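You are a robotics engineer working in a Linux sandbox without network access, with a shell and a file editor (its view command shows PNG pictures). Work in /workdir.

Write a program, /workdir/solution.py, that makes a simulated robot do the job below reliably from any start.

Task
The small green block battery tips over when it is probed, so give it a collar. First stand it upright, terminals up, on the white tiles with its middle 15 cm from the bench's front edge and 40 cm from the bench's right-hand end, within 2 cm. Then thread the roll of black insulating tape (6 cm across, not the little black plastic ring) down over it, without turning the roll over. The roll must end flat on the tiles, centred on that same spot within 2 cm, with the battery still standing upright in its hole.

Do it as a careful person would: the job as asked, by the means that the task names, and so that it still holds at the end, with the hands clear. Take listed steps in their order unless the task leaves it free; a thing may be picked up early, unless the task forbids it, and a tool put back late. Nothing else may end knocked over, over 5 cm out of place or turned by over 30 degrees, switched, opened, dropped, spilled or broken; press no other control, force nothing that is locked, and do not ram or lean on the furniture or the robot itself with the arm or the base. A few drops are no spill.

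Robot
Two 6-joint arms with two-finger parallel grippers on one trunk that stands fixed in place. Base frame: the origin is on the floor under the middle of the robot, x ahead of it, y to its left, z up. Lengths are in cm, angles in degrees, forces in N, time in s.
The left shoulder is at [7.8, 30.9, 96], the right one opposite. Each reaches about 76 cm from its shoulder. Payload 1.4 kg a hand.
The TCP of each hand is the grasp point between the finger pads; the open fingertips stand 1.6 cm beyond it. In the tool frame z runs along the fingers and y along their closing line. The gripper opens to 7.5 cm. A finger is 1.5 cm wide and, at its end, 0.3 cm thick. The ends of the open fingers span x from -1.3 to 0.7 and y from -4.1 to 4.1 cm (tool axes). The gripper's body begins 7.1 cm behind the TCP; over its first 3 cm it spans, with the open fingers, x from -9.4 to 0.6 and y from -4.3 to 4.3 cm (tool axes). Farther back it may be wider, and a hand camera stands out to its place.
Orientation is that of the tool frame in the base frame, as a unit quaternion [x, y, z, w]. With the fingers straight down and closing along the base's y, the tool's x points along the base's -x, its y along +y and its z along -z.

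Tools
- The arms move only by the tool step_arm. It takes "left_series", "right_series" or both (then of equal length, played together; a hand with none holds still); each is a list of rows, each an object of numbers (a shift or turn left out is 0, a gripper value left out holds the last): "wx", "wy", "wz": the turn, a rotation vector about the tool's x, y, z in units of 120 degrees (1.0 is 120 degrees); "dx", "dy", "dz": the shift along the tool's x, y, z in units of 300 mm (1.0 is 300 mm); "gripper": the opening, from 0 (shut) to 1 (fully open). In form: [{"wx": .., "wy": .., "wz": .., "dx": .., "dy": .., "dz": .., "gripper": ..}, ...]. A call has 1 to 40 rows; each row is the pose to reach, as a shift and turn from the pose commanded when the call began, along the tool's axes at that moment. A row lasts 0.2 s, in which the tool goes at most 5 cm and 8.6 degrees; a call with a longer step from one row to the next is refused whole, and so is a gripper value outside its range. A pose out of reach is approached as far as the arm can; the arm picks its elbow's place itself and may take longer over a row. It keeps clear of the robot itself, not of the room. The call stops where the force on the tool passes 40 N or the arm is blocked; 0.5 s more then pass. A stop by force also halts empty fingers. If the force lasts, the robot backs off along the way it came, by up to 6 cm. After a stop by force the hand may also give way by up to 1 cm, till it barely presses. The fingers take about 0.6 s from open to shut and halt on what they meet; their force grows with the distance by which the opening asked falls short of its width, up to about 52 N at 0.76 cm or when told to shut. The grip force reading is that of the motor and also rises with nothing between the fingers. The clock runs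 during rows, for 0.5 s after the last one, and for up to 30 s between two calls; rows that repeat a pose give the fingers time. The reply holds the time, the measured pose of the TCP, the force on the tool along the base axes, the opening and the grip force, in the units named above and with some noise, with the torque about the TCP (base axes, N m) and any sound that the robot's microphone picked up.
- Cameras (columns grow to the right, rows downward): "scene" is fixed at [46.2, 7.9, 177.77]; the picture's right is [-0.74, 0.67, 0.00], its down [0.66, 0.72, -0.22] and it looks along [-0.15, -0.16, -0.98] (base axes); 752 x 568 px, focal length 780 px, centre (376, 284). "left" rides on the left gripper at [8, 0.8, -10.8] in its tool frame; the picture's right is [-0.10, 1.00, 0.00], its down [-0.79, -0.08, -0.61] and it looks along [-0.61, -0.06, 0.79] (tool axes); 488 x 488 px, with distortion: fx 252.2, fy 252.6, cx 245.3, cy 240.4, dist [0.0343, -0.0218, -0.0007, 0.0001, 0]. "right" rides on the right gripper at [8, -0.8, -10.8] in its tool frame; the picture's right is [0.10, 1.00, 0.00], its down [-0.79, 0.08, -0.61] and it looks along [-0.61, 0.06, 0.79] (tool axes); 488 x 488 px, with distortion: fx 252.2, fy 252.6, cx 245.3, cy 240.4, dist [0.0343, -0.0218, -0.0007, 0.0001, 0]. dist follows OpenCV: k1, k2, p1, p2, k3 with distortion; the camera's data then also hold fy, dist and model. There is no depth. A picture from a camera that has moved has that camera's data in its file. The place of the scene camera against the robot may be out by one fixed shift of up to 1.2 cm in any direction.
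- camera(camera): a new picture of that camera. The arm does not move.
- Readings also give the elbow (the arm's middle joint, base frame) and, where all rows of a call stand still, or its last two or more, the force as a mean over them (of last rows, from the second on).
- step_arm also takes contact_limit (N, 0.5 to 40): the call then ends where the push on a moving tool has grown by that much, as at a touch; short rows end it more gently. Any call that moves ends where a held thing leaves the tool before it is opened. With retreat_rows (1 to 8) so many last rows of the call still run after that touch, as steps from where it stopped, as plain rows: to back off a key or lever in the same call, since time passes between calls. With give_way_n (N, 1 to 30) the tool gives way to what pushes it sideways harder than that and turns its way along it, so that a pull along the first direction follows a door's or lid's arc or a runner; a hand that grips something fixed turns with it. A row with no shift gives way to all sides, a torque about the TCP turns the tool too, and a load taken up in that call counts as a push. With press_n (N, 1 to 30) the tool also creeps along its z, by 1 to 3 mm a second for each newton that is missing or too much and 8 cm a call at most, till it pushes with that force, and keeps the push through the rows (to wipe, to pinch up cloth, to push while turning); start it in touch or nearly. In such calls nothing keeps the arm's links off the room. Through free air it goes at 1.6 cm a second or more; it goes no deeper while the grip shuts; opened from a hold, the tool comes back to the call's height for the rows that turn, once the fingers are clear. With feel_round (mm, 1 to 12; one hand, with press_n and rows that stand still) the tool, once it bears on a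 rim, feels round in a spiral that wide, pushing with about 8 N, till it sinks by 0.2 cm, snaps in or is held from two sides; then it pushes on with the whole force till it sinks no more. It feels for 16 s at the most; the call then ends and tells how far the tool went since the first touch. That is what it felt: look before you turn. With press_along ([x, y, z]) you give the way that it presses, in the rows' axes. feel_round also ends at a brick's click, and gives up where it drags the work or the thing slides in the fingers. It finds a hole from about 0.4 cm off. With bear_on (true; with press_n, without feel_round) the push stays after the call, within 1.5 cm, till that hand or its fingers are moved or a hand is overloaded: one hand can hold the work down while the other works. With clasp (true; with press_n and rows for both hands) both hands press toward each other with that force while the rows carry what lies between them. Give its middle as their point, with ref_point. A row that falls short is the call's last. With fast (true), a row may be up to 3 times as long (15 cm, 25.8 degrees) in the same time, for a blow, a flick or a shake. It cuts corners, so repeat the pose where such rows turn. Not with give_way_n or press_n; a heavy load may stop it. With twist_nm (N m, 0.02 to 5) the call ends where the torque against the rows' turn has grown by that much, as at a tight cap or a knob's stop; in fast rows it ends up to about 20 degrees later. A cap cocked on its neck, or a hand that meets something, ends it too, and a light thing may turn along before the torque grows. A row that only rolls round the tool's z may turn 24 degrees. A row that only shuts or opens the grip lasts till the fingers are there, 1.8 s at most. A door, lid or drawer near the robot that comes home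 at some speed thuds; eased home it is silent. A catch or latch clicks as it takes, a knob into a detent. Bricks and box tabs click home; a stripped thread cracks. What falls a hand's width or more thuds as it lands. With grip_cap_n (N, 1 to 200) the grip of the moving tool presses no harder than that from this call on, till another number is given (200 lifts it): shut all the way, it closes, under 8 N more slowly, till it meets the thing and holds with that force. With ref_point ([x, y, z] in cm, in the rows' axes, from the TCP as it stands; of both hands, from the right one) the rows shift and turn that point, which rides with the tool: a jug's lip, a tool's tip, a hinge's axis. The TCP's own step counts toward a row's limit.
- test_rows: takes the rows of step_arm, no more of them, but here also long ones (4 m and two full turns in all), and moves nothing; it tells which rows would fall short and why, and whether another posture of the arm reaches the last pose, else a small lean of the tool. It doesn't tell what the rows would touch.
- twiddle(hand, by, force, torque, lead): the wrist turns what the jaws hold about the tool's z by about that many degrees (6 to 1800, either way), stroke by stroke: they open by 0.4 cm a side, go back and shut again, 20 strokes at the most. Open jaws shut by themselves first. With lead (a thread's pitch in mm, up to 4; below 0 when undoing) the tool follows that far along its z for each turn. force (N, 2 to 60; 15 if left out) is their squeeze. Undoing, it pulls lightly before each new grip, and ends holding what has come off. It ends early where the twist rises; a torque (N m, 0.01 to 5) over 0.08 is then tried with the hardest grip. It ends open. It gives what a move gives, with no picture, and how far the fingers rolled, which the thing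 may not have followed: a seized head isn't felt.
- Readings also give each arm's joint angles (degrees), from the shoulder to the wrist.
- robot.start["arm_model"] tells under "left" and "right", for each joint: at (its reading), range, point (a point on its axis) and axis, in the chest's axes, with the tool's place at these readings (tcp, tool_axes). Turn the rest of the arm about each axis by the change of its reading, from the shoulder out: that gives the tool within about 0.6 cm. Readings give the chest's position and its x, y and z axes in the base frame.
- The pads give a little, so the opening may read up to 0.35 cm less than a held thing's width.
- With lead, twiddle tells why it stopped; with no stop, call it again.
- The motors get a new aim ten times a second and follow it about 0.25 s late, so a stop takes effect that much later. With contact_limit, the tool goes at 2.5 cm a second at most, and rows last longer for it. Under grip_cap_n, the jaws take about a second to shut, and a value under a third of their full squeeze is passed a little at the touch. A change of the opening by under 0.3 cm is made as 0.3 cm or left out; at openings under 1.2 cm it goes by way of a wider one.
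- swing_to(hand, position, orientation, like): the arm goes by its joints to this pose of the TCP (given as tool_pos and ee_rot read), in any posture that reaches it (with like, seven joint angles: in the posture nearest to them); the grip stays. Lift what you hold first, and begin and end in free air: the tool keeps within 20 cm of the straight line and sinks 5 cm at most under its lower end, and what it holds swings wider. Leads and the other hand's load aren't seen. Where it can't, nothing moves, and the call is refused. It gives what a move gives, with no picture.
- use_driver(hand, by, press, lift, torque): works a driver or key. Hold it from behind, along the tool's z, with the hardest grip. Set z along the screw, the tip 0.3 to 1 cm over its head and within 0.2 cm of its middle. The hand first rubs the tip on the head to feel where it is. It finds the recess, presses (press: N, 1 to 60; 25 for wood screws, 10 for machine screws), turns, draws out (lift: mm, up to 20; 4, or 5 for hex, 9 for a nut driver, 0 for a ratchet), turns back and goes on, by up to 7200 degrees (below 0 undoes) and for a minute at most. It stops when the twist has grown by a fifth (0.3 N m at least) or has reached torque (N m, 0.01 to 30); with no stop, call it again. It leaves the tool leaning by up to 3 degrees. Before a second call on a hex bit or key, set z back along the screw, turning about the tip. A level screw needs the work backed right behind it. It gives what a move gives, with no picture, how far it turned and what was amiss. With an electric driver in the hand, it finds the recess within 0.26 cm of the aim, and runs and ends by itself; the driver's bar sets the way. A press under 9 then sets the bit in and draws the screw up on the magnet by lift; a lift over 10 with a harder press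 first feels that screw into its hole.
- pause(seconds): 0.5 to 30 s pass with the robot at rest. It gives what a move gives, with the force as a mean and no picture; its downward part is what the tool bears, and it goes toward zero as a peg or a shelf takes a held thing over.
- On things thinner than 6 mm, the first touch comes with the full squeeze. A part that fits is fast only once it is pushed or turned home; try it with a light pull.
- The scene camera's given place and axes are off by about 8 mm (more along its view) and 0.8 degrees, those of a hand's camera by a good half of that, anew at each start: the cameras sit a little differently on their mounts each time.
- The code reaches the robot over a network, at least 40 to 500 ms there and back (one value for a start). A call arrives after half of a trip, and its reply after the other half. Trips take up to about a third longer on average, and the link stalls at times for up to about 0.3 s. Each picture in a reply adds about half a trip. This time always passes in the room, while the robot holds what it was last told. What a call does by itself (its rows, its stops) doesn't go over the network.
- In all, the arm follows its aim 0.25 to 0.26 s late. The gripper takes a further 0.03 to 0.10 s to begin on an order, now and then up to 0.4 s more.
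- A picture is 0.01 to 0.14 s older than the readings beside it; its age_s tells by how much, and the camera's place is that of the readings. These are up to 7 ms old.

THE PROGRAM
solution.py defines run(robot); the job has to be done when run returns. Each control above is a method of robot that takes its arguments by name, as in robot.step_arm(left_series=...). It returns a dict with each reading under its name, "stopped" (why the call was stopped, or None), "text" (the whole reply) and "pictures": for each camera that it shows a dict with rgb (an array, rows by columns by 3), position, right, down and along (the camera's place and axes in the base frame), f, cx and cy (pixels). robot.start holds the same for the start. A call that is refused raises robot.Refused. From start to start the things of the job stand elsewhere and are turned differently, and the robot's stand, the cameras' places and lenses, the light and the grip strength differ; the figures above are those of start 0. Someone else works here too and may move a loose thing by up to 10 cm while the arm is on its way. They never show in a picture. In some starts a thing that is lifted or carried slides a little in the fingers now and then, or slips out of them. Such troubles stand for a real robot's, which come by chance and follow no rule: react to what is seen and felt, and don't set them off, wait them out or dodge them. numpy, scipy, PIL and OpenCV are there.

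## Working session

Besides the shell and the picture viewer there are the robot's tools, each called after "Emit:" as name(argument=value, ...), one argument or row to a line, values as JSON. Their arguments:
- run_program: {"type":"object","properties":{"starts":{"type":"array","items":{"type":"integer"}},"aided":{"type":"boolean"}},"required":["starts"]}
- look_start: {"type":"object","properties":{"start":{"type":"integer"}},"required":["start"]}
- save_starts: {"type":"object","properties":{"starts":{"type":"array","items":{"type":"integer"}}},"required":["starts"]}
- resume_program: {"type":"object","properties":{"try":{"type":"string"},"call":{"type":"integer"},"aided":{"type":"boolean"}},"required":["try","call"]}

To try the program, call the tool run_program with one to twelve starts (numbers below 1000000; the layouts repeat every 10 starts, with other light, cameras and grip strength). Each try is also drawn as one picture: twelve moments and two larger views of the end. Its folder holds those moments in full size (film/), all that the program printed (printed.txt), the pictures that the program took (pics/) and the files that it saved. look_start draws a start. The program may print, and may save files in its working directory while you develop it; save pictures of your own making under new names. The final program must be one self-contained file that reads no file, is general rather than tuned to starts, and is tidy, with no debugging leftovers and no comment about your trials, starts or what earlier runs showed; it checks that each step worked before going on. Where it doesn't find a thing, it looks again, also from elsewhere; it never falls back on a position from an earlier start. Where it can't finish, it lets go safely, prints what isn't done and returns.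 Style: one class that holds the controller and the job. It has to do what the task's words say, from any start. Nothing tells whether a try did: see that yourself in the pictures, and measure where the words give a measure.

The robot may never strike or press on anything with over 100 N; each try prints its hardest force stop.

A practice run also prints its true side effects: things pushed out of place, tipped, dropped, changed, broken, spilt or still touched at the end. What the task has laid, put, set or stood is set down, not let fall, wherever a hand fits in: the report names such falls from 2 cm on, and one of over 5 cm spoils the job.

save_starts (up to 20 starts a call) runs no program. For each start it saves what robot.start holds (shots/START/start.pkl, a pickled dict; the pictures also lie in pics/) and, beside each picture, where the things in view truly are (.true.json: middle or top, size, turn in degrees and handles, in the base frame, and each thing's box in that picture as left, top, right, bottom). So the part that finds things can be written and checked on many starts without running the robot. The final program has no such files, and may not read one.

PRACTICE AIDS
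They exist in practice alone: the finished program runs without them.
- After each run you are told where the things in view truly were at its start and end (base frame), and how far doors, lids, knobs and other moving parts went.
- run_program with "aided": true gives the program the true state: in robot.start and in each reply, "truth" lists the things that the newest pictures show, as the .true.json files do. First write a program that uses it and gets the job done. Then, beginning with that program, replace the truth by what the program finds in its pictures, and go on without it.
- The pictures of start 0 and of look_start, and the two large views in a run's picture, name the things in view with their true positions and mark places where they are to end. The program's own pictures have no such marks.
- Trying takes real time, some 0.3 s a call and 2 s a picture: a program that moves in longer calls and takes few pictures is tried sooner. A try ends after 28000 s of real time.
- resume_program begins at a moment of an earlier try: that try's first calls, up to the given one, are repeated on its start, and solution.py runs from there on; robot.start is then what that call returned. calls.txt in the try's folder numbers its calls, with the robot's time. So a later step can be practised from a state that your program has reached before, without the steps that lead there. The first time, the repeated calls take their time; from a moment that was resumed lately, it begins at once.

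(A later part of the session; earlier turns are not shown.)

View /workdir/runs/027_start516/film.png

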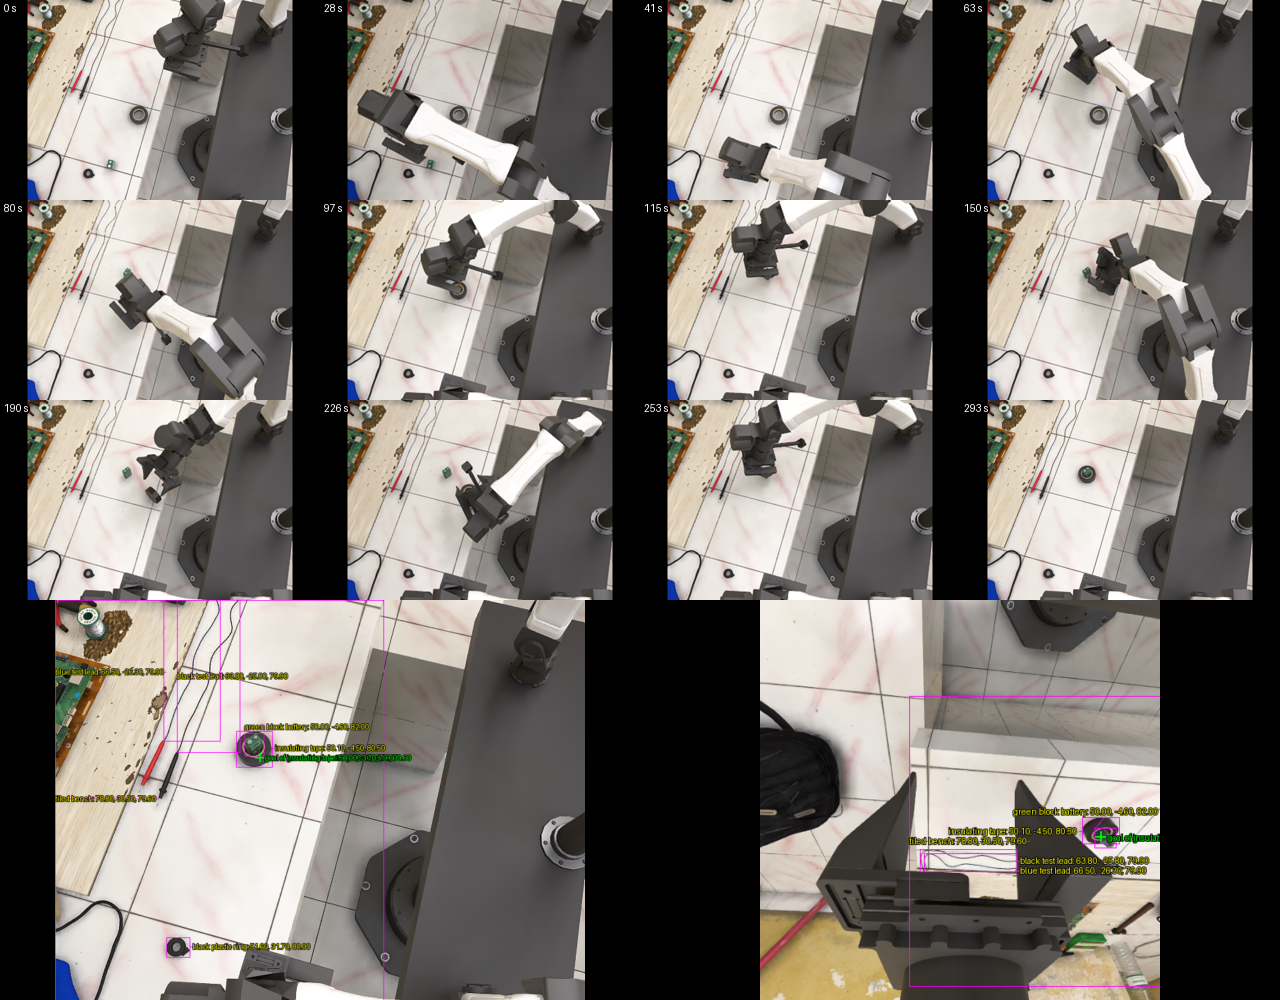

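```bash
cd /workdir; ls; ls dev | head -100; wc -l dev/p1.py dev/p1b.py dev/p1c.py dev/p2.py; cat dev/build.sh; cat dev/mis.sh
```

```text
dev
pics
runs
shots
solution.py
start0
V.pkl
after.pkl
audit.py
bak
before.pkl
build.sh
calls.py
chk.py
collared.pkl
dbg.py
ed.py
ends.py
ev.py
ex1.py
ex2.py
kin.py
layouts.pkl
lib.py
lines.py
lying.pkl
m_605.png
m_711.png
m_714.png
m_a.png
m_b.png
m_c.png
mis.py
mis.sh
mis_tmp.py
mont.py
o1.txt
o2.txt
ov.py
p1.py
p1b.py
p1c.py
p2.py
rec.py
reg.py
replay.py
slid.pkl
strength.pkl
strip.py
t1.py
t10.py
t11.py
t12.py
t13.py
t14.py
t15.py
t16.py
t17.py
t18.py
t19.py
t2.py
t20.py
t21.py
t22.py
t23.py
t24.py
t25.py
t26.py
t27.py
t28.py
t3.py
t30.py
t31.py
t32.py
t33.py
t34.py
t35.py
t36.py
t37.py
t38.py
t39.py
t4.py
t40.py
t41.py
t42.py
t43.py
t44.py
t45.py
t46.py
t47.py
t48.py
t49.py
t5.py
t50.py
t51.py
t52.py
t53.py
t54.py
t55.py
t56.py
t6.py
t7.py
t8.py
t9.py
tr.py
  438 dev/p1.py
  132 dev/p1b.py
  165 dev/p1c.py
  688 dev/p2.py
 1423 total
#!/bin/sh
cd /workdir/dev; cat p1.py p1b.py p1c.py p2.py > lib.py
if [ "$1" = final ]; then cp lib.py ../solution.py; else cat lib.py $1 rec.py > ../solution.py; fi
#!/bin/sh
cd /workdir/dev; (cat dbg.py; sed "s/XXX/$1/" mis.py) > mis_tmp.py; ./build.sh mis_tmp.py
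```

```bash
cd /workdir/dev; cat p1.py
```

```text
"""Stand the block battery on its spot on the bench and lower the roll of tape over it.

The arms' own readings are some degrees off, so every picture is first matched to
the joints between the bench's tiles. That gives the true place of the camera, and
of the hand that carries it. Battery and roll are then measured by fitting their
outlines, on the bench and in the hand. Lengths are in cm, poses are 4 x 4 matrices.
"""
import itertools
from types import SimpleNamespace

import cv2
import numpy as np
from scipy.spatial.transform import Rotation

SPOT_FROM_FRONT = 15.0
SPOT_FROM_END = 40.0
SPOT_TOLERANCE = 1.6    # leaves room for the error in measuring
TILE = 23.2

BATTERY_HALF = np.array([1.325, 0.87, 2.27])    # the green body; z points to the terminals
BATTERY_ROUNDING = 0.18
TERMINAL_HEIGHT = 0.3
ROLL_RADIUS = 3.11
ROLL_HALF_HEIGHT = 0.95
CORE_RADIUS = 2.03

HANDS = ("left", "right")
FULL_OPENING = 7.5
FINGERTIPS = np.array([[0.6, -3.95, 1.6], [0.6, 3.95, 1.6]])    # as the hand's camera sees them
FINGER_END = np.array([[0.7, 0, 1.6], [-0.8, 0, 1.6], [-1.3, 0, 0.6]])
PAD = np.array([0.0, 0.0, 0.9])
GRIP_FORCE = 30.0
CARRY_HEIGHT = 1.4
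HOVER_HEIGHT = 9.5    # of the fingertips
SWAY_TIME = 1.2
UP = np.array([0.0, 0.0, 1.0])
SIDES = np.array([[1.0, 0, 0], [-1, 0, 0], [0, 1, 0], [0, -1, 0]])
END_FOR_END = np.diag([1.0, -1, -1, 1])
MOST_STEPS = 20
MOST_REPEATS = 5    # of one and the same setback in a row
ROW_KEYS = ("wx", "wy", "wz", "dx", "dy", "dz")
ROW_UNITS = np.repeat([np.radians(120), 30.0], 3)

# How far each joint trails its command, going up and going down, and how much play it has that no weight takes up.
JOINT_LAG = np.radians([[0.32, 0.65, 0.45, 0.4, 0.28, 0.25], [-0.32, -1.0, -0.55, -0.45, -0.28, -0.25]])
JOINT_PLAY = np.radians([0.13, 0, 0, 0, 0, 0])
LEAST_BEND = np.radians(34)    # of the elbow: a straighter arm reads its own friction as a large force

# Which hand looks at which place in front of the robot, in the order in which they are tried.
LOOKOUTS = [("left", (47, 22)), ("right", (40, -41)), ("right", (38, -32)), ("right", (47, -10)), ("left", (42, 2)),
            ("right", (33, -50)), ("right", (56, -26)), ("left", (56, 14)), ("left", (40, 44))]


# ---------------------------------------------------------------- geometry

def turn(vector):
    return cv2.Rodrigues(np.asarray(vector, float))[0]


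def turn_between(start, end):
    """Rotation vector, in base axes, that takes one pose's axes to another's."""
    return Rotation.from_matrix(end[:3, :3] @ start[:3, :3].T).as_rotvec()


def make_pose(axes, place):
    pose = np.eye(4)
    pose[:3, :3] = axes
    pose[:3, 3] = place
    return pose


def square_up(columns):
    return Rotation.from_matrix(np.array(columns, float).T).as_matrix()


def shifted(pose, shift):
    return make_pose(pose[:3, :3], pose[:3, 3] + shift)


def nudged(pose, change):
    """The pose turned about its origin by change[:3] and shifted by change[3:]."""
    return make_pose(turn(change[:3]) @ pose[:3, :3], pose[:3, 3] + change[3:])


def pivoted(pose, pivot, change):
    """The pose turned about a pivot by change[:3] and shifted by change[3:]."""
    return shifted(make_pose(turn(change[:3]), change[3:]) @ shifted(pose, -pivot), pivot)


def difference(start, end):
    return np.r_[turn_between(start, end), end[:3, 3] - start[:3, 3]]


def in_steps(start, goals, length, degrees):
    """Poses along straight lines through the goals, no farther apart than this."""
    poses = []
    for goal in goals:
        change = difference(start, goal)
        count = 1 + int(max(np.linalg.norm(change[3:]) / length, np.degrees(np.linalg.norm(change[:3])) / degrees))
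        poses += [nudged(start, change * step / count) for step in range(1, count + 1)]
        start = goal
    return poses


def apart(one, other):
    """The level distance between two places."""
    return np.linalg.norm(one[:2] - other[:2])


def placed(pose, points):
    return points @ pose[:3, :3].T + pose[:3, 3]


def yawed(degrees):
    return turn(UP * np.radians(degrees))


def bearing(vector):
    return np.degrees(np.arctan2(vector[1], vector[0]))


def tilt(axis):
    return np.degrees(np.arccos(np.clip(axis[2], -1, 1)))


def tool_pose(place, heading, lean):
    """Fingers closing level, pointing down and leaning towards the heading."""
    axes = yawed(heading) @ turn([0, -np.radians(lean), 0]) @ np.diag([-1.0, 1.0, -1.0])
    return make_pose(axes, place)


def spread(degrees, lengths):
    """Standard deviations of a pose as a six-vector, from angles and lengths."""
    return np.r_[np.radians(np.broadcast_to(degrees, 3)), np.broadcast_to(lengths, 3)]


def circle(radius, height, count=48):
    angles = np.linspace(0, 2 * np.pi, count, endpoint=False)
    return np.c_[radius * np.cos(angles), radius * np.sin(angles), np.full(count, height)]


def rounded_box(half, rounding):
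    octant = np.array([d for d in itertools.product((0, 1, 2), repeat=3) if max(d) == 2], float)
    corner = half - rounding + rounding * octant / np.linalg.norm(octant, axis=1)[:, None]
    return np.vstack([corner * signs for signs in itertools.product((-1, 1), repeat=3)])


# ---------------------------------------------------------------- pictures

def make_view(picture):
    """A picture with the tiles' white scaled to 1, its lens, its pose and a mask of what is in free sight."""
    rgb = picture["rgb"].astype(np.float32)
    paleness = rgb.min(axis=2)
    white = np.median(rgb[paleness >= np.percentile(paleness, 80)], axis=0)
    lens = np.array([[picture["f"], 0, picture["cx"]],
                     [0, picture.get("fy", picture["f"]), picture["cy"]], [0, 0, 1]], float)
    axes = square_up([picture["right"], picture["down"], picture["along"]])
    return SimpleNamespace(image=rgb / white, lens=lens, dist=np.array(picture.get("dist", np.zeros(5)), float),
                           pose=make_pose(axes, picture["position"]), free=np.ones_like(paleness))


def seen_from(view, pose, **changes):
    return SimpleNamespace(**{**vars(view), "pose": pose, **changes})


def project(view, points):
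    local = (points - view.pose[:3, 3]) @ view.pose[:3, :3]
    depth = np.maximum(local[..., 2], 1e-2)
    x, y = local[..., 0] / depth, local[..., 1] / depth
    k1, k2, p1, p2, k3 = view.dist
    r2 = np.minimum(x * x + y * y, 2.5)
    scale = 1 + r2 * (k1 + r2 * (k2 + r2 * k3))
    bent = np.stack([x * scale + 2 * p1 * x * y + p2 * (r2 + 2 * x * x),
                     y * scale + 2 * p2 * x * y + p1 * (r2 + 2 * y * y)], axis=-1)
    return bent * view.lens.diagonal()[:2] + view.lens[:2, 2]


def sight_lines(view, pixels):
    """Directions through these pixels in the camera's axes, with depth 1."""
    flat = cv2.undistortPoints(np.array(pixels, float).reshape(-1, 1, 2), view.lens, view.dist)
    return np.c_[flat[:, 0], np.ones(len(flat))]


def on_level(camera, sights, height):
    """Where a camera's sight lines meet a level plane (very far off if they rise)."""
    rays = sights @ camera[:3, :3].T
    return camera[:3, 3] + rays * ((height - camera[2, 3]) / np.minimum(rays[:, 2:], -1e-3))


def sample(image, pixels):
    """The image at a two-dimensional array of pixels; black outside the picture."""
    pixels = np.clip(pixels, -10, 5000).astype(np.float32)
    return cv2.remap(image, pixels[..., 0], pixels[..., 1], cv2.INTER_LINEAR)


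def is_green(colour):
    red, green, blue = np.moveaxis(colour, -1, 0)
    return (2 * green > red + blue + 0.06) & (green > red + 0.015) & (green > blue)


def is_tan(colour):
    red, green, blue = np.moveaxis(colour, -1, 0)
    return (red > 1.18 * blue + 0.02) & (green > 1.06 * blue) & (red > green)


def is_black(colour):
    return (colour.max(axis=-1) < 0.48) & (np.ptp(colour, axis=-1) < 0.08)


def is_pale(colour):
    return (colour.min(axis=-1) > 0.58) & ~is_green(colour) & ~is_tan(colour)


def ridge_points(view):
    """Middles and normals of thin dark lines on a pale ground, to a fraction of a pixel."""
    red = view.image[..., 0]
    best = None
    for scale in (1.2, 2.2):
        dy, dx = np.gradient(cv2.GaussianBlur(np.log(red + 0.05), (0, 0), scale))
        dxy, dxx = np.gradient(dx)
        dyy = np.gradient(dy, axis=0)
        bend = (dxx + dyy) / 2 + np.hypot((dxx - dyy) / 2, dxy)
        angle = np.arctan2(2 * dxy, dxx - dyy) / 2
        offset = -(dx * np.cos(angle) + dy * np.sin(angle)) / np.maximum(bend, 1e-6)
        found = np.stack([bend * (scale ** 2 + 1), np.cos(angle), np.sin(angle), offset])
        best = found if best is None else np.where(found[0] > 1.15 * best[0], found, best)
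    strength, nx, ny, offset = best
    rows, columns = np.nonzero((strength > 0.03) & (abs(offset) * np.maximum(abs(nx), abs(ny)) < 0.55))
    normals = np.c_[nx[rows, columns], ny[rows, columns]]
    points = np.c_[columns, rows] + offset[rows, columns][:, None] * normals
    ground = cv2.GaussianBlur(red, (0, 0), 1)
    limit = np.array(red.shape[::-1]) - 1
    sides = np.array([ground[tuple(np.clip(np.rint(points + step * normals).astype(int), 0, limit).T[::-1])]
                      for step in (-7, 7)])
    keep = ((sides.min(axis=0) > 0.5) & (np.ptp(sides, axis=0) < 0.15 * sides.max(axis=0))
            & (points > 5).all(axis=1) & (points < limit - 5).all(axis=1))
    return points[keep], normals[keep], strength[rows, columns][keep]


def straight_lines(view):
    """The straight dark lines of a picture, longest first, with their ends' sight lines and their darkness."""
    pixels, normals, strengths = ridge_points(view)
    if len(pixels) < 30:
        return []
    sharpness = 3 * np.percentile(np.hypot(*np.gradient(view.image[..., 0])), 99.8)    # blur makes lines fainter
    focal = view.lens[0, 0]
    points = sight_lines(view, pixels)[:, :2] * focal
    free = np.ones(len(points), bool)
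    tried = ~free
    lines = []
    for seed in np.random.default_rng(0).permutation(len(points)):
        if tried[seed]:
            continue
        middle, normal = points[seed], normals[seed]
        along = np.array([-normal[1], normal[0]])
        for reach, width in ((12, 1.5), (30, 1.0), (70, 0.8), (200, 0.7), (900, 0.6), (900, 0.6)):
            members = np.nonzero(free & (abs((points - middle) @ normal) < width)
                                 & (abs((points - middle) @ along) < reach) & (abs(normals @ normal) > 0.97))[0]
            if len(members) < 8:
                break
            middle = points[members].mean(axis=0)
            normal, along = np.linalg.eigh(np.cov(points[members].T))[1].T
        tried[members] = True
        members = members[np.argsort(points[members] @ along)]
        runs = np.split(members, np.nonzero(np.diff(points[members] @ along) > 4)[0] + 1)
        runs = [run for run in runs if len(run) > 8 and np.ptp(points[run] @ along) > 14]
        length = sum(np.ptp(points[run] @ along) for run in runs)
        if length < 35:
            continue
        members = np.concatenate(runs)
        middle = points[members].mean(axis=0)
        variances, axes = np.linalg.eigh(np.cov(points[members].T))
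        if variances[0] < 0.2 ** 2:
            stations = (points[members] - middle) @ axes[:, 1]
            ends = (middle + np.outer([stations.min(), stations.max()], axes[:, 1])) / focal
            lines.append(SimpleNamespace(ends=np.c_[ends, [1, 1]], length=length,
                                         strength=np.median(strengths[members]) / sharpness))
            free[members] = False
    return sorted(lines, key=lambda line: -line.length)


def squaring_turn(view):
    """The small turn of the camera that lays most of its lines along the room's axes."""
    if len(view.lines) < 4:
        return np.zeros(3)
    planes = np.array([np.cross(*line.ends) for line in view.lines]) @ view.pose[:3, :3].T
    planes /= np.linalg.norm(planes, axis=1)[:, None]
    lengths = np.array([line.length for line in view.lines])
    best_score, best = -np.inf, None
    for trio in itertools.combinations(range(min(len(planes), 10)), 3):
        weights, change = np.isin(range(len(planes)), trio) * lengths, np.zeros(3)
        for step in range(5):
            turned = planes @ turn(change).T
            axes = np.eye(3)[abs(turned).argmin(axis=1)]
            misses = (turned * axes).sum(axis=1)
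            if step >= 2:
                weights = lengths * np.exp(-(misses * lengths / 0.8) ** 2)
            slopes = np.cross(turned, axes) * weights[:, None]
            change -= np.linalg.solve(slopes.T @ slopes + 9 * np.eye(3), slopes.T @ (misses * weights) + 9 * change)
        score = (weights / np.sqrt(lengths)).sum() - (np.linalg.norm(change) / 0.04) ** 2
        if score > best_score:
            best_score, best = score, change
    return best


def level_lines(view, height):
    """Lines that could be joints on this level: (line, the axis across it, its ends, the near one first).

    A joint looks the darker the wider it is in the picture; those of the floor are fainter, cables darker.
    """
    for line in view.lines:
        ends = on_level(view.pose, line.ends, height)
        ends = ends[np.argsort(np.linalg.norm(ends - view.pose[:3, 3], axis=1))]
        run = abs(ends[1] - ends[0])[:2]
        if run.min() > 0.35 * run.max() or np.linalg.norm(ends[1] - view.pose[:3, 3]) > 300:
            continue
        middle = on_level(view.pose, line.ends.mean(axis=0, keepdims=True), height)
        across, along = project(view, middle + np.eye(3)[np.argsort(run)]) - project(view, middle)
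        scale = abs(np.linalg.det([across, along])) / (np.linalg.norm(along) + 1e-9)
        if min(0.02 * scale, 0.18) < line.strength < 0.06 * scale + 0.08:
            yield line, int(run.argmin()), ends


def true_mount(views, mount):
    """A hand camera's place on its tool, from the open fingertips, which stay dark in all its pictures."""
    brightest = np.max([view.image[..., 0] for view in views], axis=0)
    steps = np.arange(-36, 36, 0.25)
    equations, values = [0.1 * np.eye(3)], [0.1 * mount[:3, 3]]
    for tip, expected in zip(FINGERTIPS, project(seen_from(views[0], mount), FINGERTIPS)):
        pixels = expected + np.stack(np.meshgrid(steps, steps), axis=-1)
        patch = sample(brightest, pixels)
        dark = patch < (np.percentile(patch, 5) + np.percentile(patch, 70)) / 2
        _, labels, stats, _ = cv2.connectedComponentsWithStats(
            cv2.morphologyEx(dark.astype(np.uint8), cv2.MORPH_OPEN, np.ones((9, 9), np.uint8)))
        if len(stats) < 2:
            return None
        finger = 1 + stats[1:, cv2.CC_STAT_AREA].argmax()
        rows = slice(stats[finger, cv2.CC_STAT_TOP], stats[finger, cv2.CC_STAT_TOP] + 8)
        ray = mount[:3, :3] @ sight_lines(views[0], pixels[rows][labels[rows] == finger].mean(axis=0))[0]
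        equations.append(np.eye(3) - np.outer(ray, ray) / (ray @ ray))
        values.append(equations[-1] @ tip)
    place, misfit = np.linalg.lstsq(np.vstack(equations), np.concatenate(values), rcond=None)[:2]
    return make_pose(mount[:3, :3], place) if misfit[0] < 0.17 ** 2 else None


# ---------------------------------------------------------------- fitting outlines

def is_battery_edge(inner, outer):
    return is_green(inner) & ~is_green(outer) & (outer[..., 0] > np.minimum(inner + 0.15, 1.35 * inner + 0.03)[..., 0])


def is_tape_edge(inner, outer):
    return is_black(inner) & ~is_black(outer) & (outer[..., 0] > inner[..., 0] + 0.15)


def is_core_edge(inner, outer):
    return is_tan(inner) & is_black(outer)


# A thing is a list of convex parts: their points, a test of the colours on both sides
# of the outline, and the sign of the step in brightness on the way out.
BATTERY = [(rounded_box(BATTERY_HALF, BATTERY_ROUNDING), is_battery_edge, 1)]
ROLL = [(np.vstack([circle(ROLL_RADIUS, -ROLL_HALF_HEIGHT), circle(ROLL_RADIUS, ROLL_HALF_HEIGHT)]), is_tape_edge, 1),
        (circle(CORE_RADIUS, ROLL_HALF_HEIGHT), is_core_edge, -1)]


def is_glancing(view, pose, rim):
    """Which points of the battery's outline bound a face seen so flat that its gloss mirrors the tiles."""
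    points, towards = (rim - pose[:3, 3]) @ pose[:3, :3], (view.pose[:3, 3] - rim) @ pose[:3, :3]
    facing = np.sign(points) * towards * (abs(points) > BATTERY_HALF - 1.1 * BATTERY_ROUNDING)
    return facing.max(axis=1) < 0.33 * np.linalg.norm(towards, axis=1)


def outline(view, points):
    """Points along a convex part's outline, their pixels and the outward normals there."""
    pixels = project(view, points)
    hull = cv2.convexHull(pixels.astype(np.float32), returnPoints=False).ravel()
    following = np.roll(hull, -1)
    sides = pixels[following] - pixels[hull]
    lengths = np.linalg.norm(sides, axis=1) + 1e-9
    walked = np.cumsum(lengths)
    stations = np.linspace(0, walked[-1], int(np.clip(walked[-1] / 2, 24, 200)), endpoint=False)
    side = np.searchsorted(walked, stations, side="right")
    left_over = ((walked[side] - stations) / lengths[side])[:, None]
    rim = left_over * points[hull[side]] + (1 - left_over) * points[following[side]]
    return rim, project(view, rim), sides[side] @ [[0, -1], [1, 0]] / lengths[side][:, None]


def edge_offsets(view, pixels, normals, reach, is_edge, sign):
    """How far along each normal the part's edge lies in the picture (NaN if none is seen)."""
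    steps = np.arange(-reach - 2, reach + 2.1, 0.5)
    colours = sample(view.image, pixels[:, None] + steps[:, None] * normals[:, None])
    slope = sign * (colours[:, 5:-3, 0] ** 2 - colours[:, 3:-5, 0] ** 2)    # squared: light, not grey levels
    if sign > 0:
        fitting = is_edge(colours[:, :-8], colours[:, 8:])
    else:
        fitting = is_edge(colours[:, 2:-6], colours[:, 8:]) & (slope > 0.02)
    before, peak, after = slope[:, :-2], slope[:, 1:-1], slope[:, 2:]
    steps = steps[5:-5]
    merit = np.where(fitting[:, 1:-1] & (peak >= before) & (peak > after), peak / (1 + (steps / reach) ** 2), 0)
    best = np.arange(len(merit)), merit.argmax(axis=1)
    bend = np.maximum(2 * peak[best] - before[best] - after[best], 1e-6)
    return np.where(merit[best] > 0, steps[best[1]] + 0.25 * (after[best] - before[best]) / bend, np.nan)


def fit(thing, views, guess, doubt, reaches=(10, 6, 4, 3, 2, 2)):
    """Move a thing's pose from the guess, known to within the doubt, onto its edges in the views.

    The result tells which share of the outline in free sight lies on edges (support) and
    which share has bare tiles just inside it or the battery's green just outside (conflict).
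    """
    pose = guess
    stiffness = np.diag(doubt ** -2.0)
    for reach in reaches:
        normal_matrix, pull = stiffness.copy(), stiffness @ -difference(guess, pose)
        in_sight, on_edge, wrong = [], 0, 0
        for view, (points, is_edge, sign) in itertools.product(views, thing):
            near_end = np.copysign(1, (view.pose - pose)[:3, 3] @ pose[:3, 2])
            rim, pixels, normals = outline(view, placed(pose, points * [1, 1, near_end]))
            beside = pixels + np.multiply.outer([-2.5, 2.5], normals)
            inner, outer = sample(view.image, beside)
            free = sample(view.free, beside)[1] > 0.5
            if thing is BATTERY:
                free &= ~is_glancing(view, pose, rim)
                wrong += np.sum(free & is_green(outer) & (outer[:, 0] < 0.5))
            offsets = np.where(free, edge_offsets(view, pixels, normals, reach, is_edge, sign), np.nan)
            in_sight += free.tolist()
            on_edge += np.sum(abs(offsets) < 0.8)
            wrong += np.sum(free & is_pale(inner) & (sign > 0))
            by_shift = np.stack([((project(view, rim + 0.01 * axis) - pixels) * normals).sum(axis=1) / 0.01
                                 for axis in np.eye(3)], axis=1)
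            slopes = np.c_[np.cross(rim - pose[:3, 3], by_shift), by_shift]
            weights = np.nan_to_num(1 / (1 + (offsets / (0.25 * reach)) ** 2))
            normal_matrix += slopes.T @ (slopes * weights[:, None])
            pull += slopes.T @ (weights * np.nan_to_num(offsets))
        pose = nudged(pose, np.linalg.solve(normal_matrix, pull))
    support, conflict = np.array([on_edge, wrong]) / max(sum(in_sight), 0.5 * len(in_sight))
    return SimpleNamespace(pose=pose, support=support, conflict=conflict, merit=support - 2 * conflict, views=views)
```

```bash
cd /workdir/dev; cat p1b.py p1c.py
```

```text
# ---------------------------------------------------------------- the bench

def tile_grid(views):
    """The height and the offsets of the square grid that most lines of the views lie on."""
    offsets = np.arange(0, TILE, 0.1)
    best_score, best = -1, None
    for height in np.arange(60, 92, 0.25):
        votes = np.zeros((2, len(offsets)))
        for view in views:
            for line, axis, ends in level_lines(view, height):
                misses = (ends[0, axis] - offsets + TILE / 2) % TILE - TILE / 2
                votes[axis] += np.sqrt(line.length) * line.strength * np.exp(-(misses / 1.3) ** 2)
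        if votes.max(axis=1).sum() > best_score:
            best_score, best = votes.max(axis=1).sum(), (height, offsets[votes.argmax(axis=1)])
    return SimpleNamespace(height=best[0], joints=best[1], corner=np.full(2, -np.inf))


def match_joints(view, bench, pivot, covariance, squaring=np.zeros(3)):
    """The change of the camera's pose, about the pivot, that lays its lines on the bench's joints.

    Returns the change, its covariance and the number of lines that fit.
    """
    def solve(chosen, change):
        sights, along, anchors, noise = (np.concatenate(column) for column in zip(*chosen))
        for _ in range(3):
            pose = pivoted(view.pose, pivot, change)
            rays = sights @ pose[:3, :3].T
            normals = np.cross(along, anchors - pose[:3, 3])
            scale = view.lens[0, 0] / np.linalg.norm(normals @ pose[:3, :2], axis=1) / noise
            misses = (normals * rays).sum(axis=1) * scale
            by_shift = np.cross(along, rays)
            slopes = np.c_[np.cross(rays, normals) + np.cross(pose[:3, 3] - pivot, by_shift), by_shift] * scale[:, None]
            remaining = np.linalg.inv(slopes.T @ slopes + stiffness)
            step = -remaining @ (slopes.T @ misses + stiffness @ change)
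            change = change + step
        cost = ((misses + slopes @ step) ** 2).sum() + change @ stiffness @ change
        return SimpleNamespace(chosen=chosen, change=change, covariance=remaining, cost=cost)

    stiffness = np.linalg.inv(covariance)
    first = np.r_[squaring, 0, 0, 0]
    candidates = []
    for line, axis, ends in level_lines(seen_from(view, pivoted(view.pose, pivot, first)), bench.height):
        anchor = np.r_[ends[0, :2], bench.height]
        anchor[axis] = bench.joints[axis] + TILE * np.round((anchor[axis] - bench.joints[axis]) / TILE)
        if anchor[axis] > bench.corner[axis] and ends[:, 1 - axis].mean() > bench.corner[1 - axis]:
            candidates.append((line.ends, [np.eye(3)[1 - axis]] * 2, [anchor] * 2, [0.15 + 12 / line.length] * 2))
    best = nothing = SimpleNamespace(chosen=[], change=np.zeros(6), covariance=covariance, cost=0.0)
    best_score = 0
    for seed in range(min(5, len(candidates))):
        state = nothing
        for candidate in candidates[seed:] + candidates[:seed]:
            wider = solve(state.chosen + [candidate], state.change if state.chosen else first)
            if wider.cost < state.cost + 14:
                state = wider
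        score = sum(6 + 2 / noise[0] for *_, noise in state.chosen) - state.cost
        if score > best_score:
            best_score, best = score, state
    return best.change, best.covariance, len(best.chosen)


def bench_edge(views, bench, axis):
    """Where the joints that run along this axis begin, or None if the views don't show that from near by."""
    stations = np.arange(-90, 90, 0.1)
    joint, bare = np.zeros((2, len(stations)))
    for view, row in itertools.product(views, range(-3, 4)):
        points = np.full((len(stations), 3), bench.height)
        points[:, axis], points[:, 1 - axis] = stations, bench.joints[1 - axis] + row * TILE
        across = np.array([-0.7, -0.1, 0, 0.1, 0.7])[:, None, None] * np.eye(3)[1 - axis]
        shades = sample(view.image[..., 0], project(view, points + across))
        ground, middle = shades[[0, -1]].min(axis=0), shades[1:-1].min(axis=0)
        seen = (ground > 0.4) & (np.linalg.norm(points - view.pose[:3, 3], axis=1) < 50)
        dark = seen & (middle < 0.85 * ground)
        if dark.sum() > 80:
            joint += dark
            bare += seen & (middle > 0.93 * ground)
    edge = np.cumsum(bare - joint).argmax()
    inside, outside = slice(edge, edge + 40), slice(max(edge - 40, 0), edge)
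    if joint[inside].sum() > 25 + 2 * bare[inside].sum() and bare[outside].sum() > 25 + 2 * joint[outside].sum():
        return stations[edge]
    return None


# ---------------------------------------------------------------- arms

def make_arm(model, chest):
    moving = [index for index, (low, high) in enumerate(model["range"]) if high > low]
    limits = np.radians(model["range"])[moving]
    limits[2, 0] = LEAST_BEND
    axes = np.array(model["axis"])[moving]
    return SimpleNamespace(moving=moving, limits=limits, at=np.radians(model["at"])[moving],
                           points=np.array(model["point"])[moving] + chest,
                           axes=axes / np.linalg.norm(axes, axis=1)[:, None],
                           tool=make_pose(square_up(model["tool_axes"]), np.add(model["tcp"], chest)))


def forward(arm, joints):
    """The tool's pose at these joint angles, and how it turns and shifts with each of them."""
    carried = np.eye(4)
    points, axes = [], []
    for point, axis, angle in zip(arm.points, arm.axes, joints - arm.at):
        points.append(placed(carried, point))
        axes.append(carried[:3, :3] @ axis)
        rotation = turn(axis * angle)
        carried = carried @ make_pose(rotation, point - rotation @ point)
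    pose = carried @ arm.tool
    return pose, np.c_[axes, np.cross(axes, pose[:3, 3] - points)].T


def inverse(arm, pose, joints=None):
    """Joint angles for a pose, and how many degrees they keep from their limits.

    For a pose out of reach: the angles that come nearest, and minus the distance that is left.
    """
    if joints is None:
        outward = bearing(pose[:3, 3] - arm.points[0])
        roll = (outward - bearing(pose[:3, 1]) + 270) % 360 - 180
        joints = np.radians([outward * arm.axes[0, 2], 45, 65, 50, 90, np.clip(-roll * arm.axes[5, 2], -110, 110)])
    weights = np.array([20, 20, 20, 1, 1, 1])
    low, high = arm.limits.T
    for _ in range(25):
        reached, slopes = forward(arm, joints)
        miss, slopes = weights * difference(reached, pose), weights[:, None] * slopes
        if np.linalg.norm(miss) < 0.002:
            return joints, np.degrees(abs(arm.limits - joints[:, None]).min())
        slopes[:, np.where(miss @ slopes < 0, joints <= low, joints >= high)] = 0
        step = np.linalg.solve(slopes.T @ slopes + 0.3 * np.eye(6), miss @ slopes)
        joints = np.clip(joints + step * 0.45 / max(abs(step).max(), 0.45), low, high)
        if abs(step).max() < 1e-5:
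            break
    return joints, -np.linalg.norm(miss)


def read_joints(arm, reply, name):
    """An arm's joint angles, made finer than they are read by the reading of its tool's pose."""
    joints = np.radians(reply[f"{name}_joint angles"])[arm.moving]
    read = make_pose(Rotation.from_quat(reply[f"{name}_ee_rot"]).as_matrix(), reply[f"{name}_tool_pos"])
    reached, slopes = forward(arm, joints)
    weights = np.radians(0.04) / spread(0.07, 0.02)
    miss, slopes = weights * difference(reached, read), weights[:, None] * slopes
    return joints + np.linalg.solve(slopes.T @ slopes + np.eye(6), miss @ slopes)


def make_hand(start, name):
    """All that is known of one arm.

    `joints` are as read and `aim` as commanded; `pose` is the true pose of the tool,
    which the readings miss by `error`; `load` is the pose of what it holds, in the tool's axes.
    """
    arm = make_arm(start["arm_model"][name], start["chest position"])
    joints = read_joints(arm, start, name)
    pose = forward(arm, joints)[0]
    mount = np.linalg.inv(pose) @ make_view(start["pictures"][name]).pose
    return SimpleNamespace(name=name, arm=arm, joints=joints, aim=joints, pose=pose, gap=start[f"{name}_finger_gap"],
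                           stated_mount=mount, mount=mount, lag=JOINT_LAG.copy(), parked=False,
                           error=np.zeros(12), covariance=None, last_seen=None, held=None, load=None)


def error_slopes(arm, joints):
    """How the tool's pose depends on offsets of the joints, a turn in the tool's axes and a shift."""
    pose, slopes = forward(arm, joints)
    return np.c_[slopes, np.vstack([pose[:3, :3], np.zeros((3, 3))]), np.eye(6)[:, 3:]]


def true_pose(hand, joints):
    return nudged(forward(hand.arm, joints)[0], error_slopes(hand.arm, joints) @ hand.error)


def true_inverse(hand, pose, joints=None):
    """Like inverse, for a pose that the tool is truly to have."""
    if joints is None:
        joints = inverse(hand.arm, pose)[0]
    return inverse(hand.arm, nudged(pose, -error_slopes(hand.arm, joints) @ hand.error), joints)


def hand_balls(gap):
    """Balls that enclose fingers, gripper and camera: x, y, z in the tool's axes, and radius."""
    side = np.array([[-0.1, gap / 2 + 0.1, 1.0, 0.7], [-0.5, gap / 2 + 0.4, -0.5, 1.0], [-1.2, gap / 2 + 1, -2.5, 1.5],
                     [-2.0, gap / 2 + 1.8, -5.2, 2.2], [-1.5, 2.5, -8.8, 2.5], [-7.8, 2.8, -8.7, 2.2],
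                     [8.0, 0.6, -11.3, 3.0], [0.0, 0.0, -15.0, 4.5]])
    return np.vstack([side, side * [1, -1, 1, 1]])


def beside_fingers(camera, gap):
    """A mask of the pixels that the hand doesn't cover; the camera's pose is given in the tool's axes."""
    mask = np.ones_like(camera.free)
    finger = np.array([[0.7, -0.4, 2.0], [0.7, 0.9, 2.0], [0.7, 5, -5.5], [0.7, 6, -9], [-9.4, -0.3, -7.1]])
    for side in (-1, 1):
        cv2.fillPoly(mask, [project(camera, (finger + [0, gap / 2, 0]) * [1, side, 1]).astype(np.int32)], 0)
    mask[int(project(camera, np.array([0.7, 0, -4]))[1]):] = 0
    return mask


def room_at(place, posts):
    return np.min(np.linalg.norm(posts[:, :2] - place[:2], axis=1) - posts[:, 3], initial=20)


def clearance(pose, balls, posts):
    """The least distance between balls that ride with a pose and posts (x, y, top, radius)."""
    places = placed(pose, balls[:, :3])
    posts = posts[np.linalg.norm(posts[:, :2] - pose[:2, 3], axis=1) < 22]
    aside = np.linalg.norm(places[:, None, :2] - posts[:, :2], axis=2) - posts[:, 3]
    above = places[:, 2:] - posts[:, 2]
    return np.min(np.hypot(np.maximum(aside, 0), np.maximum(above, 0)) - balls[:, 3:], initial=10)


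# ---------------------------------------------------------------- battery and roll

def solid(thing):
    return thing.parts[0][0]


def width(thing, load):
    """How wide a thing is between the fingers, with this pose in the tool's frame."""
    return np.ptp(placed(load, solid(thing))[:, 1])


def upper_axis(pose):
    """The one of a thing's own axes that points most nearly up."""
    index = abs(pose[2, :3]).argmax()
    return np.eye(3)[index] * np.sign(pose[2, index])


def rested(thing, pose, height):
    """The nearest pose in which the thing lies flat on this level."""
    axis = pose[:3, :3] @ upper_axis(pose)
    level = make_pose(turn(np.cross(axis, UP) / np.sinc(tilt(axis) / 180)) @ pose[:3, :3], pose[:3, 3])
    return shifted(level, UP * (height - placed(level, solid(thing))[:, 2].min()))


def posts_of(thing):
    top = placed(thing.pose, solid(thing))[:, 2].max() + TERMINAL_HEIGHT
    if thing.parts is ROLL:
        return np.array([[*thing.pose[:2, 3], top, ROLL_RADIUS]])
    return np.array([[*place[:2], top, 1.6] for place in placed(thing.pose, np.outer([-1.3, 0, 1.3], UP))])


def covered(view, points, margin=0):
    """The pixels that the hull of these points covers, with a margin of so many pixels."""
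    hull = cv2.convexHull(np.clip(project(view, points), -2000, 2000).astype(np.int32))
    mask = cv2.fillConvexPoly(np.zeros_like(view.free), hull, 1)
    return cv2.polylines(mask, [hull], True, 1, thickness=2 * margin + 1) > 0


def without(view, thing, pose):
    """A view's mask of free sight, less what a thing in this pose covers."""
    return view.free * ~covered(view, placed(pose, solid(thing)), 7)


def battery_in_hole(view, roll_pose):
    """The upright pose in the roll's hole that agrees best with the green in a view, and how well (0 to 1).

    Against the black tape the battery has no outline that could be fitted, so this goes by area.
    """
    foot = roll_pose[:3, 3] - ROLL_HALF_HEIGHT * UP
    around = covered(view, foot + np.vstack([circle(ROLL_RADIUS, 0), circle(ROLL_RADIUS, 2 * BATTERY_HALF[2])]))
    green = is_green(cv2.GaussianBlur(view.image, (0, 0), 0.7)) & around
    green = cv2.morphologyEx(green.astype(np.uint8), cv2.MORPH_CLOSE, np.ones((7, 7), np.uint8)) > 0
    upper_part = BATTERY_HALF * np.array(list(itertools.product((-1, 1), (-1, 1), (-0.3, 1))))

    def agreement(pose):
        shape = covered(view, placed(pose, upper_part))
        return (shape & green).sum() / max((shape | green).sum(), 1)

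    best = max((make_pose(yawed(yaw), foot + BATTERY_HALF * UP) for yaw in range(0, 180, 10)), key=agreement)
    return best, agreement(best)


def colour_patches(view, thing):
    """Sight lines to the patches of a picture that have the thing's telling colour."""
    colours = cv2.GaussianBlur(view.image, (0, 0), 0.7)
    mask = is_green(colours)
    if thing.parts is ROLL:
        near_black = cv2.dilate(is_black(colours).astype(np.uint8), np.ones((7, 7), np.uint8)) > 0
        mask = is_tan(colours) & near_black
    mask = cv2.morphologyEx(mask.astype(np.uint8), cv2.MORPH_CLOSE, np.ones((5, 5), np.uint8))
    stats = cv2.connectedComponentsWithStats(mask)[2][1:]
    stats = stats[stats[:, cv2.CC_STAT_AREA] > 25]
    if len(stats) == 0:
        return np.zeros((0, 3)), np.zeros(0)
    return sight_lines(view, stats[:, :2] + stats[:, 2:4] / 2), stats[:, 2:4].max(axis=1) / view.lens[0, 0]


def terminal_evidence(view, pose):
    """Positive if a view shows the terminals at the battery's +z end, negative if at the other."""
    towards = (view.pose[:3, 3] - pose[:3, 3]) @ pose[:3, :3]
    end, distance = np.sign(towards[2]), np.linalg.norm(towards)
    facing = (abs(towards[2]) - BATTERY_HALF[2]) / distance
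    studs = np.vstack([circle(0.15, BATTERY_HALF[2] + 0.1, 6) + [x, 0, 0] for x in (-0.64, 0.64)])
    face = np.array([[x, y, BATTERY_HALF[2]] for x in (-1.05, -0.1, 0.1, 1.05) for y in (-0.55, 0, 0.55)])
    colours = sample(view.image, project(view, placed(pose, np.array([studs, face]) * [1, 1, end])))
    greenness = (colours[..., 1] - colours[..., 0]) / (colours[..., 1] + colours[..., 0] + 1e-3)
    studs, face = np.median(greenness[0]), np.percentile(greenness[1], 75)
    if facing < 0.3 or face < 0.1:
        return 0.0
    return end * facing * (0.6 - np.clip(studs / face, 0.2, 1)) / distance
```

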